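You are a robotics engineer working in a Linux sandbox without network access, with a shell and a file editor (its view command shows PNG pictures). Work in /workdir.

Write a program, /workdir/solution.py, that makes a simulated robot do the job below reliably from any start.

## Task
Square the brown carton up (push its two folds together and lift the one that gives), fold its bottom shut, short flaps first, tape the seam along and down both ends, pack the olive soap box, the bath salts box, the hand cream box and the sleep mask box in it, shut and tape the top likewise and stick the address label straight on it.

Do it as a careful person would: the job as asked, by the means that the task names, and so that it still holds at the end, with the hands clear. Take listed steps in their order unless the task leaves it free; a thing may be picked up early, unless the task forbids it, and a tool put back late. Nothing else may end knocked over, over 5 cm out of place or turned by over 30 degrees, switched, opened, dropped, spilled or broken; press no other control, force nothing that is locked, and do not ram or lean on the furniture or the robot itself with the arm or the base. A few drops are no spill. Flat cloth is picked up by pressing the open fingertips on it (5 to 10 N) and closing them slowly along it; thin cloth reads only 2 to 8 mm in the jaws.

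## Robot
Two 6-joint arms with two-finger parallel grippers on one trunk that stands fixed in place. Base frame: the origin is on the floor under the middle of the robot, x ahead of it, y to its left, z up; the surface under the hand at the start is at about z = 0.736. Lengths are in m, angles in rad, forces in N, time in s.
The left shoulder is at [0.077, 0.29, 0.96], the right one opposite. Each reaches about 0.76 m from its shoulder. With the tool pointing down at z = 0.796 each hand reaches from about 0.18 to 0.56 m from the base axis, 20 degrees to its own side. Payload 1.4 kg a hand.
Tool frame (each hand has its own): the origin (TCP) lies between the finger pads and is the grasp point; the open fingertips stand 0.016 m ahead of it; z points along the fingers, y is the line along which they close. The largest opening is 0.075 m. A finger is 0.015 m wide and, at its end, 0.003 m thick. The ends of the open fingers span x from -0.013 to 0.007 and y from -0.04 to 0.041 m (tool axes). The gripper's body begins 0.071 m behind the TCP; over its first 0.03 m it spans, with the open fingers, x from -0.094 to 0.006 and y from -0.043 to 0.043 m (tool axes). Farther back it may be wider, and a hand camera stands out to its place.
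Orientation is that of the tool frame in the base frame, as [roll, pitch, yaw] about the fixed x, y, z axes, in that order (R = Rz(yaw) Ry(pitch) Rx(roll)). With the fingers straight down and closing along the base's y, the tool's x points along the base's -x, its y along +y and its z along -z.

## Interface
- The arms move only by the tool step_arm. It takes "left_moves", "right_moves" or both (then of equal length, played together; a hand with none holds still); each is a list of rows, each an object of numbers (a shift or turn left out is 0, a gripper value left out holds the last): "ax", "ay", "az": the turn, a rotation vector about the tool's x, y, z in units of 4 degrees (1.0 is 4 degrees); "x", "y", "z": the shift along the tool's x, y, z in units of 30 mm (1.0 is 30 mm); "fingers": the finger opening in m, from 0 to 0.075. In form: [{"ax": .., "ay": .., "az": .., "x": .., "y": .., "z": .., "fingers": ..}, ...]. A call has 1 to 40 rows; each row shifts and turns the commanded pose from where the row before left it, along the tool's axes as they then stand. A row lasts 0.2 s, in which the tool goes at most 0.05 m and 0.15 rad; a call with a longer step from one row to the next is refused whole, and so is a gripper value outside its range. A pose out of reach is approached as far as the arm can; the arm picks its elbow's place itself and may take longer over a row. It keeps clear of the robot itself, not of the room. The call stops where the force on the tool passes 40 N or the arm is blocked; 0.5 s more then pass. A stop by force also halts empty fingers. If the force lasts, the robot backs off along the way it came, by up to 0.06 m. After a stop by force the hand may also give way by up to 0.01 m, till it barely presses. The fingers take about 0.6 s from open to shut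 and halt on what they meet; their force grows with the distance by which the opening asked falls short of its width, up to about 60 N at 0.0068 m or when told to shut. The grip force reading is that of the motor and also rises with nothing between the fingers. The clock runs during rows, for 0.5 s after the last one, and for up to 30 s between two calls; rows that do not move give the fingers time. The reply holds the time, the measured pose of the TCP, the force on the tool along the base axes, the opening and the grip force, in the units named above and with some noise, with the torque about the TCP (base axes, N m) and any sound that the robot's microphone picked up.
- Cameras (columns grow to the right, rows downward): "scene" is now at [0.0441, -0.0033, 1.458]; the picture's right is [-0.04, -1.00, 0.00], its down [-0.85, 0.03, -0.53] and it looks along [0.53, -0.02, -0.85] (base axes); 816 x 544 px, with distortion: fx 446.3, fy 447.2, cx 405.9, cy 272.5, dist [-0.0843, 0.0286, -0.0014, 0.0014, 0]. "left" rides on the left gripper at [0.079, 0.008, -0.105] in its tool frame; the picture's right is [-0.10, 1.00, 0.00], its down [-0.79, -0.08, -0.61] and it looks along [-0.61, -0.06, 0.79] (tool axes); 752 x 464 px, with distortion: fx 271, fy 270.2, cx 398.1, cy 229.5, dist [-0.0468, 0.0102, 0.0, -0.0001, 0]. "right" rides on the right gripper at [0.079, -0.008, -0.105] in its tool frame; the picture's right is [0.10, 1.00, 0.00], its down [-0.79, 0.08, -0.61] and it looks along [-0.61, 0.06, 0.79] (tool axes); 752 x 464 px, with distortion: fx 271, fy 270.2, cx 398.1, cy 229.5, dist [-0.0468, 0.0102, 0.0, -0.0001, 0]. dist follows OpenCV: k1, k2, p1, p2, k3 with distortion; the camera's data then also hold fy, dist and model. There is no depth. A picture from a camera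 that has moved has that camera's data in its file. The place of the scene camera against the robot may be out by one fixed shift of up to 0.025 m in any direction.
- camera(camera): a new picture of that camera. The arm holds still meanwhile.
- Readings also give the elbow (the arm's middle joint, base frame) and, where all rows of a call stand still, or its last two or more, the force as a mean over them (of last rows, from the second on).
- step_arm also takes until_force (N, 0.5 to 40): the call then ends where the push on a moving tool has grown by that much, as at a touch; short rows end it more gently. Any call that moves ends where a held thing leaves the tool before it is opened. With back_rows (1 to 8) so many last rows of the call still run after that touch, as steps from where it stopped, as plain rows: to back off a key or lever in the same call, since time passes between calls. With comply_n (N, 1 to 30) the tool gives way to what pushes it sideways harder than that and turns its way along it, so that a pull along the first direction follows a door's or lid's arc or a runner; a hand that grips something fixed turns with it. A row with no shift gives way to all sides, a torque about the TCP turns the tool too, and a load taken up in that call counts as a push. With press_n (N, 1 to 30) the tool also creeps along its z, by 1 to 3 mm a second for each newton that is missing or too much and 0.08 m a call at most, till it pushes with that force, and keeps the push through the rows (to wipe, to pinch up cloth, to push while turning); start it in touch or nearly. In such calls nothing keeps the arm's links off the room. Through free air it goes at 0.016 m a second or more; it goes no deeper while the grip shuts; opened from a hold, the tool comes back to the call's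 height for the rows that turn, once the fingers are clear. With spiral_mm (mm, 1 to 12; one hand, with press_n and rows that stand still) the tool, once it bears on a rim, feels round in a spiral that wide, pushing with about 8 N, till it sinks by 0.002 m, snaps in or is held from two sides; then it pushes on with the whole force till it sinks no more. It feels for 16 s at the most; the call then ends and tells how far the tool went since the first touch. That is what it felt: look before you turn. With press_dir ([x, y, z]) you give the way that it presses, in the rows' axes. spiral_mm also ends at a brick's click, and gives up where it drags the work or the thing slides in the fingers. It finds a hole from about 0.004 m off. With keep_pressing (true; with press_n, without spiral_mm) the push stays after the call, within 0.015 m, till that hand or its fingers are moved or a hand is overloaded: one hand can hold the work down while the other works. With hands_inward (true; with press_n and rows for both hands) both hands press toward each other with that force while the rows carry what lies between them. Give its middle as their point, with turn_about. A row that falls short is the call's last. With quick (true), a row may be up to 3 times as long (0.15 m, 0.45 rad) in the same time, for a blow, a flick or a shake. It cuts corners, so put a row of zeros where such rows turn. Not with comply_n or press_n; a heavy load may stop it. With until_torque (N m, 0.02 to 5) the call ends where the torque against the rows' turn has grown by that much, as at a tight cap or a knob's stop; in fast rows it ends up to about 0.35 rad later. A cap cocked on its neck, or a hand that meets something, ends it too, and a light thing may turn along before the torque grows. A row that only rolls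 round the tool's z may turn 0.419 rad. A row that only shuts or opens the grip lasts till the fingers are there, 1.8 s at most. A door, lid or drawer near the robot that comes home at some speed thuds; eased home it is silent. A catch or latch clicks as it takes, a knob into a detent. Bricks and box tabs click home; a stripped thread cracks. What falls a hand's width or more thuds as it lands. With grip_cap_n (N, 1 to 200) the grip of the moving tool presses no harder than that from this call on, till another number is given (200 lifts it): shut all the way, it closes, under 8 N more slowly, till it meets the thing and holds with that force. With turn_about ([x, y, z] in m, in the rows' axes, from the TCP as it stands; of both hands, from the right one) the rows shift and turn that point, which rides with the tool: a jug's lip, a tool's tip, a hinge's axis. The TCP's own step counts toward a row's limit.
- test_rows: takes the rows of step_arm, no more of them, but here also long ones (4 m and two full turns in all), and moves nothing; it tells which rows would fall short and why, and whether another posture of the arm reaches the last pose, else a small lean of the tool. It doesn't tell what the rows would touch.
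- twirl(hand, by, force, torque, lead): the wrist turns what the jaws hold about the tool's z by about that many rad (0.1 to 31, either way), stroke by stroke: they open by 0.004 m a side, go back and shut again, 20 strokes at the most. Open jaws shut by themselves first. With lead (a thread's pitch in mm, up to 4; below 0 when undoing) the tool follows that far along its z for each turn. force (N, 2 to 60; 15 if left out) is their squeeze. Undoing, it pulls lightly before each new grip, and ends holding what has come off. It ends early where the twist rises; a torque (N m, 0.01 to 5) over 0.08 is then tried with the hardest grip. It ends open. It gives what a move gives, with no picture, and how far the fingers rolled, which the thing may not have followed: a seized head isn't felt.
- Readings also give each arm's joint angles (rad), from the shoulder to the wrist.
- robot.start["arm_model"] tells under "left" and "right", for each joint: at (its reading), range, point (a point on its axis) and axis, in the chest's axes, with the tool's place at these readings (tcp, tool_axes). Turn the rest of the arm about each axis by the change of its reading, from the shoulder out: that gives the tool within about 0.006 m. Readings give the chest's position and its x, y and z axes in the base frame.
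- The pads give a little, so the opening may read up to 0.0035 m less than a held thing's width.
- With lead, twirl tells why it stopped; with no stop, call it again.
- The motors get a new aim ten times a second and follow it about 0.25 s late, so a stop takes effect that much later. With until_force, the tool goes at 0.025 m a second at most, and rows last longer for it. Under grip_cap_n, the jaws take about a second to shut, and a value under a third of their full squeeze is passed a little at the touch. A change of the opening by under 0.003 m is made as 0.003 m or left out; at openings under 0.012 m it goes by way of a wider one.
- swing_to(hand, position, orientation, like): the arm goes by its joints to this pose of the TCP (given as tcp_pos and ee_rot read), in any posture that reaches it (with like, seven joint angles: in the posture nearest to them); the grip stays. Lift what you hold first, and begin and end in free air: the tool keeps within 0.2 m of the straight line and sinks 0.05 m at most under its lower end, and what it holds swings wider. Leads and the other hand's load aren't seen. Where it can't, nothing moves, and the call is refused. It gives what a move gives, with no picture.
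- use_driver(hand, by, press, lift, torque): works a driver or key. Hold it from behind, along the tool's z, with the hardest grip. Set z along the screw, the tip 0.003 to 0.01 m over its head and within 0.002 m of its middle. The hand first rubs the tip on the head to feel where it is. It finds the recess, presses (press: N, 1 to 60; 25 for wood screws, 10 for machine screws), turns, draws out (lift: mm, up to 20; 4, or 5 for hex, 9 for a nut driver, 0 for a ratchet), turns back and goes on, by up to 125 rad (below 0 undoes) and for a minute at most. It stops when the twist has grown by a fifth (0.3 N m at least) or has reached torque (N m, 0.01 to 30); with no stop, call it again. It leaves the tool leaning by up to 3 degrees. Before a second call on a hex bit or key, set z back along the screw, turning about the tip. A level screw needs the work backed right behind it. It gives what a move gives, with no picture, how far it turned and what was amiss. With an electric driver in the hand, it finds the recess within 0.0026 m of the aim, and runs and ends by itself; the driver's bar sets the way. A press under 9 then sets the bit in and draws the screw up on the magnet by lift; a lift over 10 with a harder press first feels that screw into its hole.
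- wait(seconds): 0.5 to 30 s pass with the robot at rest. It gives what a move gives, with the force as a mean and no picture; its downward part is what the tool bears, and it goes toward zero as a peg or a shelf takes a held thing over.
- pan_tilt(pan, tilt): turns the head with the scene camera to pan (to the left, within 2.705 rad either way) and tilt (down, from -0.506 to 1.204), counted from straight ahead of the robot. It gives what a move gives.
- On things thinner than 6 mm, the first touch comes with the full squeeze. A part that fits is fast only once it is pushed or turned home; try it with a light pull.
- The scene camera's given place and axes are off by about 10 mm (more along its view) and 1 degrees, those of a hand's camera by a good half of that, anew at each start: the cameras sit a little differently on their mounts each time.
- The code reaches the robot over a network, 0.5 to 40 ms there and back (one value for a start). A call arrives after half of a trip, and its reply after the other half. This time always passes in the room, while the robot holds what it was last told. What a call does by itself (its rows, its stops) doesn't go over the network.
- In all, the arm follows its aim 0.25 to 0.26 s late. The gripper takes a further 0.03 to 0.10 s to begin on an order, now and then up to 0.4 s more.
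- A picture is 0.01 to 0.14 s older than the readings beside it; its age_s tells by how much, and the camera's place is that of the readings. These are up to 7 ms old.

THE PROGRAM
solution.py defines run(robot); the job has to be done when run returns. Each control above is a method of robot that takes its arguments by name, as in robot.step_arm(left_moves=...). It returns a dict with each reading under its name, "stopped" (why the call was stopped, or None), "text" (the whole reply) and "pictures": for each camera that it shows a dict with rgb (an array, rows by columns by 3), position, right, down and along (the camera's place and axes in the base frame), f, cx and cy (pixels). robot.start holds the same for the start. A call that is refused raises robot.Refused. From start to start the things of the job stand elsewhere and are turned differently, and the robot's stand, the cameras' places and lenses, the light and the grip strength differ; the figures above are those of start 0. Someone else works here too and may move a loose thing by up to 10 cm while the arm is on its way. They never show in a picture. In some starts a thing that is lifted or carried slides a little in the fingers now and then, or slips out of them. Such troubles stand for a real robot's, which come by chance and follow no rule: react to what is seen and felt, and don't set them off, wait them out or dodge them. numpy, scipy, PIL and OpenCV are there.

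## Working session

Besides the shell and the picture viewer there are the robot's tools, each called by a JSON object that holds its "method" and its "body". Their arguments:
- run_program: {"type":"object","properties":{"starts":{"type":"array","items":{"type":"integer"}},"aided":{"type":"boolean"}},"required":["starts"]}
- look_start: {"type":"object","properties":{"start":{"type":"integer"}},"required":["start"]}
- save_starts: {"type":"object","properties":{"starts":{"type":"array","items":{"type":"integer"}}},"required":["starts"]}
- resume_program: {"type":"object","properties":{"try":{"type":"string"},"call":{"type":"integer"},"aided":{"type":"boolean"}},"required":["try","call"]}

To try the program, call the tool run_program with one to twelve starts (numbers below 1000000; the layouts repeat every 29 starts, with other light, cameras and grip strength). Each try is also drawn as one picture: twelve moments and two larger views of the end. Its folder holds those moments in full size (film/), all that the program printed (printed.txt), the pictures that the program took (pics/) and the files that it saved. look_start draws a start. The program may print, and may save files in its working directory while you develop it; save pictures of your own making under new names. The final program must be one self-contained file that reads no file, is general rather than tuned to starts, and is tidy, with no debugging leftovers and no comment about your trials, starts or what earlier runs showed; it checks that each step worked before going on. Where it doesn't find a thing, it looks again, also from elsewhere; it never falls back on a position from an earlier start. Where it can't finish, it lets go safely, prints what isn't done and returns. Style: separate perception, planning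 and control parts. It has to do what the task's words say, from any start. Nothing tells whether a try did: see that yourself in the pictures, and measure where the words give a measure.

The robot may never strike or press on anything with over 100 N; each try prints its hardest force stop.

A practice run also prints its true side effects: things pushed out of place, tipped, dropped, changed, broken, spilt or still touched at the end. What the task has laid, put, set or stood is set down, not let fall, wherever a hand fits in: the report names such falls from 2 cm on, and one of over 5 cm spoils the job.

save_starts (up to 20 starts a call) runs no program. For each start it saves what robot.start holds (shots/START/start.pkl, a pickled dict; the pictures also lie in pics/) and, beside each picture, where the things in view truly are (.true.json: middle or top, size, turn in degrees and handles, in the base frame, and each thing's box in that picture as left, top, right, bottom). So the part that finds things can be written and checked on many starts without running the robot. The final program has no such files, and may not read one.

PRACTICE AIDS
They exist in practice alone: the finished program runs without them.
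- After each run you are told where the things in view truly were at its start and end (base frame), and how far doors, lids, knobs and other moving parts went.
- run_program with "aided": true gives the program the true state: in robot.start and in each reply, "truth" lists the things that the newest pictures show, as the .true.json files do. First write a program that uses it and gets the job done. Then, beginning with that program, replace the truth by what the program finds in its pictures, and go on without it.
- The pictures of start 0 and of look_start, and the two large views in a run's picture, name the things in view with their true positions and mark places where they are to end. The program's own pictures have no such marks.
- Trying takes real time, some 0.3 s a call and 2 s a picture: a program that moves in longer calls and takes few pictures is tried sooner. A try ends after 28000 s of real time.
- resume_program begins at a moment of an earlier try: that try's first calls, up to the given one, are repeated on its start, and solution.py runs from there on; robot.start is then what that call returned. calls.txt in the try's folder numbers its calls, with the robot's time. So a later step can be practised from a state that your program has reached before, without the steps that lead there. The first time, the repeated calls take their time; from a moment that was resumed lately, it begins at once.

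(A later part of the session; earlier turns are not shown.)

```bash
cd /workdir && cat dev/feas.py dev/dev.py dev/mk.sh dev/tk.py dev/data.py dev/sub.py dev/tr.sh tmp/t1.py; ls runs | tail -12; cat solution.py | head -30
```

```text
from dev import *
import time
from data import pmap
from wmap import world,wmap
def W(s):
    rig,f,B,g,l,tb,_=world(s);rig.load={h:Load() for h in HANDS};return rig,f,B,g,l,tb
NAMES='J1 J2 J3 J4 J5 J6 reach things self table work'.split()
def worst(plan,n=2):
    "the tightest places of a plan"
    import traceback
    R=sol.Rehearsal;tags={};r0,m0=R.reach,R.mind
    def where(): return next('%s:%d'%(fr.name,fr.lineno) for fr in traceback.extract_stack()[::-1] if '60_moves' in fr.filename and fr.name!='roll')
    def reach(s,poses,parts=1): tags[len(s.eases)]=(where(),[h[0]+'.'+k for h in poses for k in NAMES]+['arms']);r0(s,poses,parts)
    def mind(s,*e): tags[len(s.eases)]=(where(),['fit']+['foot']*20);m0(s,*e)
    R.reach,R.mind=reach,mind
    try: E=plan.rehearse().eases
    finally: R.reach,R.mind=r0,m0
    L=sorted((e.min(),tags[i][0]+' '+tags[i][1][e.argmin()]) for i,e in enumerate(E));o={}
    for e,t in L: o.setdefault(t,e)
    return ', '.join('%.0f %s'%(e*1000,t) for t,e in list(o.items())[:n] if e<.004 or t==L[0][1])
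def xy(p): return '(%.2f %.2f %.0f)'%(*p[0][:2],deg(heading(p[1][:,0])))
def result(plan): return plan.manoeuvre(Rehearsal(plan.space,plan.chosen,plan.seen,plan.memory))
def solve(rig,tb,boxes,*ms,**k):
    t=time.process_time();p=best_plan(Space(rig,tb,boxes),ms,**k);p.t=time.process_time()-t;p.txt='%s [%.0fs]'%(worst(p),p.t);return p
import os;os.environ['OPENBLAS_NUM_THREADS']='1'
"dev helpers: all of src plus logging, truth, snapshots"
import sys,pickle,os,glob,types
sys.path.insert(0,'/workdir/dev');sys.path.insert(0,'/workdir/tmp')
_m=types.ModuleType('sol');sys.modules['sol']=_m
for _f in sorted(glob.glob('/workdir/src/*.py')): exec(compile(open(_f).read(),_f,'exec'),_m.__dict__)
from sol import *
import sol
from mont import mont
np.set_printoptions(precision=4,suppress=True,linewidth=190)
class Spy:
    def __init__(s,robot): s.robot=robot;s.start=robot.start;s.Refused=robot.Refused;s.n=0;s.T={};s.now={};s.note(robot.start)
    def note(s,r):
        s.now={t['name']:t for t in r.get('truth') or []};s.T.update(s.now)
    def __getattr__(s,name):
        def f(**kw):
            s.n+=1;r=getattr(s.robot,name)(**kw);s.note(r)
            ex=[l for l in r['text'].split('\n') if not l.startswith(('t:','left_','right_','chest','head','taken','stops so far')) and 'joints allow' not in l]
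            if ex: print('  #%d'%s.n,' | '.join(ex)[:300])
            return r
        return f
_look=Rig.look
def look(s,name='scene'):
    v=_look(s,name);v.truth=dict(s.robot.now);v.n=s.robot.n;v.aim=dict(s.aim)
    d=dict(v.__dict__);pickle.dump(d,open('view_%04d.pkl'%s.robot.n,'wb'));return v
Rig.look=look
def show(rig,*hands,tag=''):
    print('#%d %s'%(rig.robot.n,tag),' | '.join('%s %s lag%s a%s P%s w%.1f'%(h[0],np.round(rig.where(h),3),np.round(rig.lag(h)*1000).astype(int),np.round(deg(turn_of(rig.pose(h)[1]@rig.aim[h][1].T))).astype(int),np.round(rig.push(h)).astype(int),rig.width(h)*1000) for h in hands or HANDS))
def state(rig,cam='scene',extra=()):
    T=rig.look(cam).truth if cam else rig.robot.now
    c=T.get('brown carton',{})
    print('   #%d CARTON'%rig.robot.n,c.get('centre'),c.get('yaw'),c.get('tilt'),' '.join('%s=%g'%(''.join(w[0] for w in k.split()[2:]),v['now']) for k,v in sorted(T.items()) if 'now' in v and abs(v['now'])>.5),*[(k,T[k]['centre'],T[k]['yaw'],T[k]['tilt']) for k in extra if k in T])
    return T
def snap(rig,name,obj=None):
    r=rig.robot;rig.robot=None;rd=rig.reading;rig.reading={k:v for k,v in rd.items() if k!='pictures'}
    pickle.dump((rig,obj,r.n,r.T),open('snap_%s.pkl'%name,'wb'));rig.robot=r;print('SNAP',name,'call',r.n)
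def rundir(run): return sorted(glob.glob('/workdir/runs/%s*'%run))[0]
def restore(robot,run,name):
    rig,obj,n,T=pickle.load(open(rundir(run)+'/snap_%s.pkl'%name,'rb'));rig.robot=robot;robot.n=n;rig.load={h:l if isinstance(l,Load) else Load() for h,l in rig.load.items()};robot.T={**T,**robot.T};return rig,obj
def loadview(f):
    v=View.__new__(View);v.__dict__.update(pickle.load(open(f,'rb')));return v
def views(run): return [loadview(f) for f in sorted(glob.glob(rundir(run)+'/view_*.pkl'))]
def view(run,n): return loadview(rundir(run)+'/view_%04d.pkl'%n)
def bgr(v,g=.75): return (255*(v.rgb[:,:,::-1]/255.)**g).astype(np.uint8).copy()
def out(im): cv2.imwrite('/workdir/tmp/m0.png',im)
def true_flat(T):
    c=T['brown carton inside'];R=rot_z(rad(c['yaw']));p=np.array(c['top'])+R@[.08,.0443,0];p[2]=c['top'][2]-.084;return p,R
def tpose(t): return vec(*t['centre']),rot_z(rad(t['yaw']))
WN=['front','right','back','left']
def true_carton(T,guess=None,quiet=True):
    "Carton (UPPER = named bottom) from the truth entries"
    ang=[rad(T['brown carton %s wall'%n]['now']) if n!='back' else np.pi-rad(T['brown carton back wall']['now']) for n in WN[1:] if 'brown carton %s wall'%n in T]
    c=Carton((np.zeros(3),np.eye(3)),ang[0] if ang else (guess.angle if guess else SQUARE),None if guess is None else guess.flaps);A=[];B=[]
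    names=['brown carton']+['brown carton %s wall'%n for n in WN[1:]]+['brown carton %s %s flap'%(n,e) for e in('bottom','top') for n in WN]
    for i,n in enumerate(names[4:]):
        if n in T: c.flaps[i//4,i%4]=rad(T[n]['now'])
    def fit():
        A=[];B=[]
        for i,(n,p) in enumerate(zip(names,c.panels())):
            if n in T:
                A.append(p[0][0]);B.append(T[n]['centre'])
                if i>=4: A.append(c.flap(i%4,i//4-1)[0]);B.append(T[n]['pivot'])
        A=np.array(A);B=np.array(B)
        if len(A)<3: return None,None
        R=Rotation.align_vectors(B-B.mean(0),A-A.mean(0))[0].as_matrix();P=(B.mean(0)-R@A.mean(0),R)
        return P,place(P,A)-B
    P,e=fit()
    if P is None: return guess
    if not ang:
        def f(x): c.angle=x[0];return fit()[1].ravel()
        f(least_squares(f,[c.angle]).x);P,e=fit()
    if not quiet: print('truth fit',np.round(e*1000,1).tolist())
    c.pose=P;return c
def cstate(rig,cam='scene',guess=None,tag=''):
    T=rig.look(cam).truth if cam else rig.robot.now
    c=true_carton(T,guess)
    if c is None: print('   no carton');return
    fl=[' '.join('%d'%round(T['brown carton %s %s flap'%(n,e)]['now']) if 'brown carton %s %s flap'%(n,e) in T else '?' for n in WN) for e in('bottom','top')]
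    print('   #%d %s C%s yaw%.0f z%s th%.1f bot[%s] top[%s]'%(rig.robot.n,tag,np.round(c.pose[0],3),deg(heading(c.pose[1][:,0])),np.round(c.pose[1][:,2],2),deg(c.angle),*fl))
    return c
def trace(run):
    f=open(rundir(run)+'/trace.pkl','rb');o=[]
    try:
        while 1:o.append(pickle.load(f))
    except EOFError: return o
#!/bin/bash
{ echo "import sys; sys.path.insert(0,'/workdir/dev')"; echo "from aid import *"; cat; cat <<'X'
def run(robot):
    try: exp(Spy(robot))
    except Unfinished as e: print("UNFINISHED",e)
    finally: robot.pan_tilt(pan=2.6,tilt=-0.5)
X
} > /workdir/solution.py
"tracker tests on saved looks"
from feas import *
def looks(runs,kinds=('lying','hanging','standing','carton')):
    return [(f,d) for r in runs for f in sorted(glob.glob('/workdir/runs/%s*/sense_*.pkl'%r)) for d in [pickle.load(open(f,'rb'))] if d['sense'] in kinds and d['true'] is not None]
_W={}
def table_of(d):
    if d not in _W:
        j=sorted(glob.glob(d+'/job_*.pkl'));_W[d]=pickle.load(open(j[0],'rb'))[0].table if j else world(int(d.split('start')[-1]))[5]
    return _W[d]
def pictures(f,d):
    D=os.path.dirname(f);S=Senses(None);S.table=table_of(D);S.usual=dict(d['usual'])
    return [S.picture(loadview(x)) for n in range(d['views'][0],d['views'][1]+1) for x in glob.glob(D+'/view_%04d.pkl'%n)]
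def cerr(g,t): return ' '.join(('d%s r%s th%.0f f%s'%(np.round(local(t.pose,g.pose[0])*1000).astype(int),np.round(deg(turn_of(t.pose[1].T@g.pose[1]))).astype(int),deg(g.angle-t.angle),np.round(deg(g.flaps-t.flaps)[0]).astype(int))).split()).replace('[ ','[')
def cdist_(g,t): return norm(rim_points(stacked(g.panels()))-rim_points(stacked(t.panels())),axis=1)[:160].max()*1000
def draw(p,cs,z=1.5,size=300):
    s=CartonSight(p);im=cv2.resize(bgr(p.view)*np.uint8(p.open[...,None]>0)|bgr(p.view)//2*np.uint8(p.open[...,None]==0),None,fx=z,fy=z,interpolation=cv2.INTER_CUBIC)
    for c,col in zip(cs,((0,0,255),(0,255,0),(255,0,0))):
        _,px,st,n,o=s.edges(stacked(c.panels()))
        for a,b in zip(px,st): cv2.line(im,tuple(np.int32((a-b*.25+.5)*z*8-4)),tuple(np.int32((a+b*.25+.5)*z*8-4)),col,1,cv2.LINE_AA,3)
    m=np.int32(np.clip(p.view.project(cs[0].pose[0])-size/2,0,np.array(p.open.shape[::-1])-size)*z);k=int(size*z)
    return im[m[1]:m[1]+k,m[0]:m[0]+k]
from dev import *
def sdir(s): return os.path.dirname(sorted(glob.glob('/workdir/runs/0[56][901]_start%d/snap_seen.pkl'%s))[-1])
def raw(s):
    d=sdir(s);rig,f,n,T=pickle.load(open(d+'/snap_seen.pkl','rb'));V=[loadview(x) for x in sorted(glob.glob(d+'/view_*.pkl'))];return rig,f,V,T
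def cal(s):
    "calibrated rig, flat pose, views, truth"
    rig,f,V,T=raw(s);rig.arm,rig.mount,f=pickle.load(open('/workdir/tmp/cal%d.pkl'%s,'rb'))
    for v in V: rig.correct(v)
    for h in HANDS: rig.aim[h]=rig.pose(h)
    return rig,f,V,T
def pmap(f,xs=range(29)):
    import multiprocessing as mp
    cv2.setNumThreads(1)
    with mp.Pool(2) as p: return p.map(f,xs,1)
CORN=np.array(list(itertools.product((-1,1),repeat=3)),float)
def pics(s):
    rig,f,V,T=cal(s);p=Picture(V[-1],plan_grid(.01,.736)[25:55,50:130].reshape(-1,3));tb=Table(p,f[0][2])
    return rig,f,[Picture(v,tb.bare) for v in V],T,tb
def gauge(f,T):
    "maps true poses into the calibrated frame"
    c=true_carton(T);return compose(f,invert((vec(*c.pose[0][:2],true_flat(T)[0][2]),rot_z(heading(c.pose[1][:,0])))))
def sub(f,a,b):
    import glob
    f=glob.glob('/workdir/src/%s*'%f)[0] if '/' not in f else f
    s=open(f).read();assert a in s,(f,a);open(f,'w').write(s.replace(a,b))
def between(f,a,b,new):
    import glob
    f=glob.glob('/workdir/src/%s*'%f)[0] if '/' not in f else f
    s=open(f).read();i=s.index(a);j=s.index(b,i+1) if b else len(s);open(f,'w').write(s[:i]+new+s[j:])
#!/bin/bash
# tr.sh run from to
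awk -F'[# ]' -v a=$2 -v b=$3 '$2>=a&&$2<=b' $(ls -d /workdir/runs/$1* | head -1)/trace.txt | sed 's/ z\[-\?[01]\..*th/ th/; s/\[0 0 0 0 0 0 0 0\]//; s/ lag//g' | cut -c1-170
import sys;sys.path.insert(0,'/workdir/dev')
from tk import *
def one(a):
    f,d=a;S=[CartonSight(p) for p in pictures(f,d)];e,t=d['expected'],d['true'];t0=time.process_time()
    k=dict(lying=dict(doubt=doubts(angle=8,flaps=1),anchor=lambda c:c.wall(NEAR)),hanging=dict(doubt=doubts(.005,.005,5,5,10,(1,1,1,6)),anchor=lambda c:c.flap(LEFT)),standing=dict(doubt=doubts()))[d['sense']]
    g=fit_carton(S,e,**k);t1=time.process_time();h=scan_flaps(S,g.folded(range(4),20)) if d['sense']=='standing' else g
    return '%s %s %3.0f>%2.0f %s fill %.2f sup %.0f/%.0f scan%s %.1fs %.1fs'%(f[-23:-4].replace('/sense_0',' '),d['sense'][:5],cdist_(e,t),cdist_(g,t),cerr(g,t),filled(S,g),support(S,g),support(S,t),np.round(deg(h.flaps-t.flaps)[0]).astype(int).tolist(),t1-t0,time.process_time()-t1)
if __name__=='__main__':
    for r in pmap(one,looks(sys.argv[1:])): print(r)
067_start0
067_start14
067_start24
067_start7
068_start14
068_start2
068_start5
068_start7
069_start1
069_start14
069_start5
069_start7
import sys; sys.path.insert(0,'/workdir/dev')
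from aid import *
def exp(robot):
    J=quick(robot);J.open_carton();save(J,2);J.square();save(J,3)
def run(robot):
    try: exp(Spy(robot))
    except Unfinished as e: print("UNFINISHED",e)
    finally: robot.pan_tilt(pan=2.6,tilt=-0.5)
```

```bash
cd /workdir && cat src/20_pictures.py; cat dev/wmap.py dev/v.py
```

```text
# ======================================================================================
# Perception: colours, the table and what stands on it
# ======================================================================================

def sample(image, pixels):
    """An image's values at pixels of any shape."""
    flat = np.clip(np.reshape(pixels, (-1, 2)), -10, 1e4).astype(np.float32)
    padded = np.zeros((len(flat) // 256 * 256 + 256, 2), np.float32)
    padded[:len(flat)] = flat
    values = cv2.remap(image, padded.reshape(-1, 256, 2), None, cv2.INTER_LINEAR, borderValue=0)
    return values.reshape((-1,) + image.shape[2:])[:len(flat)].reshape(np.shape(pixels)[:-1] + image.shape[2:])


def log_colours(view, blur=0.7):
    return np.log(cv2.GaussianBlur(view.rgb.astype(np.float32), (0, 0), blur) + 6)


def shades(view, blur=0.9):
    """Brightness, warmth and greenness of each pixel, on a log scale, so that a colour cast only shifts them."""
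    return log_colours(view, blur) @ np.float32([(1 / 3, 1, -0.5), (1 / 3, 0, 1), (1 / 3, -1, -0.5)])


def likeness(colours, colour, hue=0.09, light=0.35):
    """1 where log colours are like a colour, falling to 0; differences in brightness count less."""
    difference = colours - np.float32(colour)
    brightness = difference.mean(-1)
    tint = norm(difference - brightness[..., None], axis=-1)
    return np.exp(-0.5 * ((tint / hue) ** 2 + (brightness / light) ** 2)).astype(np.float32)


def within(values, low, high, soft):
    """1 between two bounds and 0 outside, with slopes that wide."""
    return np.clip(np.minimum(values - low, high - values) / soft + 0.5, 0, 1).astype(np.float32)


def unhidden(view):
    """1 where a picture shows the room and not the arms."""
    rows, columns = view.rgb.shape[:2]
    rays = view.rays(np.stack(np.meshgrid(np.arange(1.5, columns, 4), np.arange(1.5, rows, 4)), -1))
    rays /= norm(rays, axis=-1, keepdims=True)
    mask = np.ones(rays.shape[:2], np.float32)
    for hand, (centres, radii) in view.balls.items():
        first = len(hand_balls(0)) if hand == view.name else 0
        to = centres[first:] - view.pose[0]
        mask *= (rays @ to.T < np.sqrt(np.maximum(np.sum(to ** 2, 1) - (radii[first:] + 0.006) ** 2, 0))).all(-1)
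    mask = cv2.resize(mask, (columns, rows), interpolation=cv2.INTER_NEAREST)
    if view.name != "scene":
        pose, width = view.hands[view.name], view.widths[view.name]
        body = [(x, y, z) for x in (-0.09, 0.004) for y in (-0.05, 0.05) for z in (-0.09, -0.066)]
        parts = [body] + [[(x, s * (width / 2 + y), z) for x, y, z in (
            (0.012, -0.005, 0.022), (0.012, 0.011, 0.022), (0.0, 0.042, -0.06), (0.0, -0.005, -0.07),
            (-0.08, -0.005, -0.07), (-0.015, -0.005, 0.016))] for s in (-1, 1)]
        for part in parts:
            corners = np.clip(view.project(place(pose, part)), -2000, 2000).astype(np.int32)
            cv2.fillConvexPoly(mask, cv2.convexHull(corners), 0)
    mask[:3] = mask[-3:] = mask[:, :3] = mask[:, -3:] = 0
    return mask


def plan_grid(pitch, height):
    """Points of a level grid over all that the arms reach."""
    x, y = np.meshgrid(np.arange(0.1, 1.0, pitch), np.arange(-1.0, 0.7, pitch), indexing="ij")
    return np.stack([x, y, np.full_like(x, height)], -1)


def coolest_common(values):
    """Of some shades, the coolest that is common: that of the table top."""
    bins = np.arange(-1.5, 1.5, 0.02)
    counts = ndimage.gaussian_filter1d(np.histogram(values[:, 1], bins)[0].astype(float), 2)
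    peaks = (counts == ndimage.maximum_filter1d(counts, 5)) & (counts > 0.25 * counts.max())
    return np.median(values[np.abs(values[:, 1] - bins[peaks.argmax()]) < 0.1], 0)


class Picture:
    """A view with its shades counted from that of the table, which shows at some of the points `bare`, much as `usual`."""

    def __init__(self, view, bare, usual=None):
        self.view, self.open, plain = view, unhidden(view), shades(view)
        pixels = view.project(bare)
        values = sample(plain, pixels)[sample(self.open, pixels) > 0.99]
        values = values if usual is None else values[(np.abs(values - usual) < (0.3, 0.07, 0.04)).all(1)]
        self.base = coolest_common(values) if len(values) > 40 else np.zeros(3) if usual is None else usual
        self.light, self.warm, self.green = np.moveaxis(plain - np.float32(self.base), -1, 0).copy()

    def table(self):
        return within(self.warm + 0.08 * self.light, -0.075, 0.07, 0.04) * within(self.green, -0.055, 0.055, 0.04) * within(self.light, -0.7, 0.33, 0.1)

    def board(self):
        return within(self.warm, 0.42, 2.0, 0.2) * within(self.green, -0.15, 0.25, 0.1)

    def white(self):
        return within(self.warm, 0.1, 0.4, 0.05) * within(self.green, -0.09, 0.09, 0.04) * within(self.light, 0.1, 3.0, 0.2)

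    def dark(self):
        return within(self.warm, 0.05, 0.25, 0.04) * within(self.green, -0.09, 0.09, 0.04) * within(self.light, -3.0, -0.3, 0.15)

    def red(self):
        return within(self.warm, 0.5, 4.0, 0.2) * within(self.green, -2.0, -0.15, 0.1)

    def orange(self):
        return within(self.warm, 0.88, 4.0, 0.15) * within(self.green, -0.15, 2.0, 0.1)

    def print_of(self, name):
        """1 where the main colour of one of the goods shows."""
        warm, green = self.warm, self.green
        margins = ((green - 0.12, green - 0.33 * warm - 0.02),
                   (-0.11 - green, 0.3 - warm, -green + 0.5 * warm - 0.05),
                   (warm - 0.6, 0.3 * (green + 0.1 * self.light - 0.13), 0.33 * warm - green),
                   (-0.1 - warm, green - 0.5 * warm + 0.03))[GOODS.index(name)]
        return within(np.min(margins, 0), 0.0, 9.0, 0.03)


class Table:
    """The table top's height and outline, and the room that is taken by whatever stands on it."""

    CELL, LEVELS = 0.01, 30

    def __init__(self, picture, height):
        self.height, self.cells = height, plan_grid(self.CELL, height)
        seen = sample(picture.table() * picture.open, picture.view.project(self.cells)) > 0.5
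        labels, _ = ndimage.label(ndimage.binary_opening(seen, np.ones((3, 3))))
        sizes = np.bincount(labels.ravel(), minlength=2)
        sizes[0] = 0
        top = (sizes > max(150, sizes.max() / 8))[labels]
        if not top.any():
            raise Unfinished("the table is not in sight")
        self.bare = self.cells[top]
        self.outline = ConvexHull(self.bare[:, :2]).equations
        self.carve([picture])

    def inset(self, points):
        """How far inside the table's outline points are."""
        return -(np.asarray(points)[..., :2] @ self.outline[:, :2].T + self.outline[:, 2]).max(-1)

    def carve(self, pictures, known=()):
        """Find the room taken by things other than the known boxes.

        Wherever a camera sees through to the table or to a low known thing nothing is, and nothing floats above that."""
        behind = np.maximum.accumulate(self.inset(self.cells) > 0.03, 0)
        for pose, half in known:
            behind &= (np.abs(local(pose, self.cells)) - half)[..., :2].max(-1) > 0.015
        points = self.cells[behind][:, None] + np.outer(np.arange(self.LEVELS) + 0.8, self.CELL * UP)
        empty = np.zeros(points.shape[:2], bool)
        for picture in pictures:
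            clear, low = np.float32(picture.table() > 0.5), 0 * picture.open
            for pose, half in known:
                if half[2] < 0.025 and local(picture.view.pose, corners((pose, half)))[:, 2].min() > 0.03:
                    cv2.fillConvexPoly(low, cv2.convexHull(np.int32(picture.view.project(corners((pose, half + 0.006))))), 1)
            pixels = picture.view.project(points)
            empty |= sample(cv2.erode(clear * picture.open, np.ones((5, 5))), pixels) > 0.5
            empty[:, 7:] |= sample(cv2.erode((clear + low) * picture.open, np.ones((5, 5))), pixels[:, 7:]) > 0.5
        self.heights = np.zeros(behind.shape, int)
        self.heights[behind] = np.minimum.accumulate(~empty, 1).sum(1)
        self.heights = ndimage.grey_opening(self.heights, (2, 2))
        air = np.arange(self.LEVELS + 12) >= self.heights[..., None]
        self.distances = (ndimage.distance_transform_edt(air) - ndimage.distance_transform_edt(~air) - air) * self.CELL

    def clearance(self, points):
        """How far points are from the unknown things."""
        return ndimage.map_coordinates(self.distances, ((points - self.cells[0, 0]) / self.CELL - 0.8 * UP).T, order=1, mode="nearest")
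from dev import *
def world(s): return pickle.load(open('/workdir/tmp/world%d.pkl'%s,'rb'))
def wmap(tb,K,z=2.6,marks=()):
    h=tb.heights;im=cv2.applyColorMap(np.uint8(np.clip(h*12,0,255)),cv2.COLORMAP_JET);im[h==0]=200;im[(h==0)&(tb.inset(tb.cells)>0)]=255
    im=cv2.resize(im,None,fx=z,fy=z,interpolation=cv2.INTER_NEAREST);px=lambda p:np.int32(((np.array(p)-tb.cells[0,0])[:,1::-1]*100+.5)*z)
    for x in (.3,.4,.5,.6):
        for y in np.arange(-.6,.41,.1): cv2.circle(im,tuple(px([[x,y,0]])[0]),1+(abs(y)<.01),(0,0,255),-1)
    for b in K: cv2.polylines(im,[cv2.convexHull(px(corners(b)))],True,(0,0,0))
    for b,col in marks: cv2.polylines(im,[cv2.convexHull(px(corners(b)))],True,col)
    return im[::-1,::-1][int(5*z):-int(7*z),int(20*z):-int(18*z)].copy()
if __name__=='__main__':
    ims=[]
    for s in range(29):
        rig,f,B,g,l,tb,_=world(s)
        ims.append(wmap(tb,list(B.values())+within_frame(g,GUN_BOXES)+within_frame(l,[FEEDER])+[(l,LABEL_HALF),(f,FLAT_HALF)],marks=[((compose(f,(vec(-.11,0,0),np.eye(3))),vec(.08,.05,0)),(0,160,0))]))
    mont(ims,'/workdir/tmp/m0.png',5,1,list(range(29)))
from dev import *
import argparse
ap=argparse.ArgumentParser();ap.add_argument('run',nargs='?');ap.add_argument('-s',default=':');ap.add_argument('-c',type=int,default=4);ap.add_argument('-z',type=float,default=1);ap.add_argument('--hz',type=float);ap.add_argument('--crop',default='250,60,750,440');ap.add_argument('--hcrop');ap.add_argument('-n');ap.add_argument('-k');ap.add_argument('--noflip',action='store_true')
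a=ap.parse_args()
run=a.run or sorted(os.listdir('/workdir/runs'))[-1]
fs=sorted(glob.glob(rundir(run)+'/view_*.pkl'))
if a.k: fs=[f for f in fs if any((lambda r:int(r[0])<=int(f[-8:-4])<=int(r[-1]))(k.split('-')) for k in a.k.split(','))]
V=[loadview(f) for f in fs]
if a.n: V=[v for v in V if v.name in a.n.split(',')]
V=eval('V[%s]'%a.s);ims=[]
for v in V:
    im=bgr(v);cr=a.crop if v.name=='scene' else a.hcrop;z=a.z if v.name=='scene' else (a.hz or a.z*(1 if a.hcrop else .665))
    if cr: x0,y0,x1,y1=map(int,cr.split(','));im=im[y0:y1,x0:x1]
    if v.name!='scene' and not a.noflip: im=im[::-1,::-1]
    ims.append(cv2.resize(im,None,fx=z,fy=z,interpolation=cv2.INTER_CUBIC if z>1 else cv2.INTER_AREA))
mont(ims,'/workdir/tmp/m0.png',min(a.c,len(ims)),1,[v.n for v in V])
```

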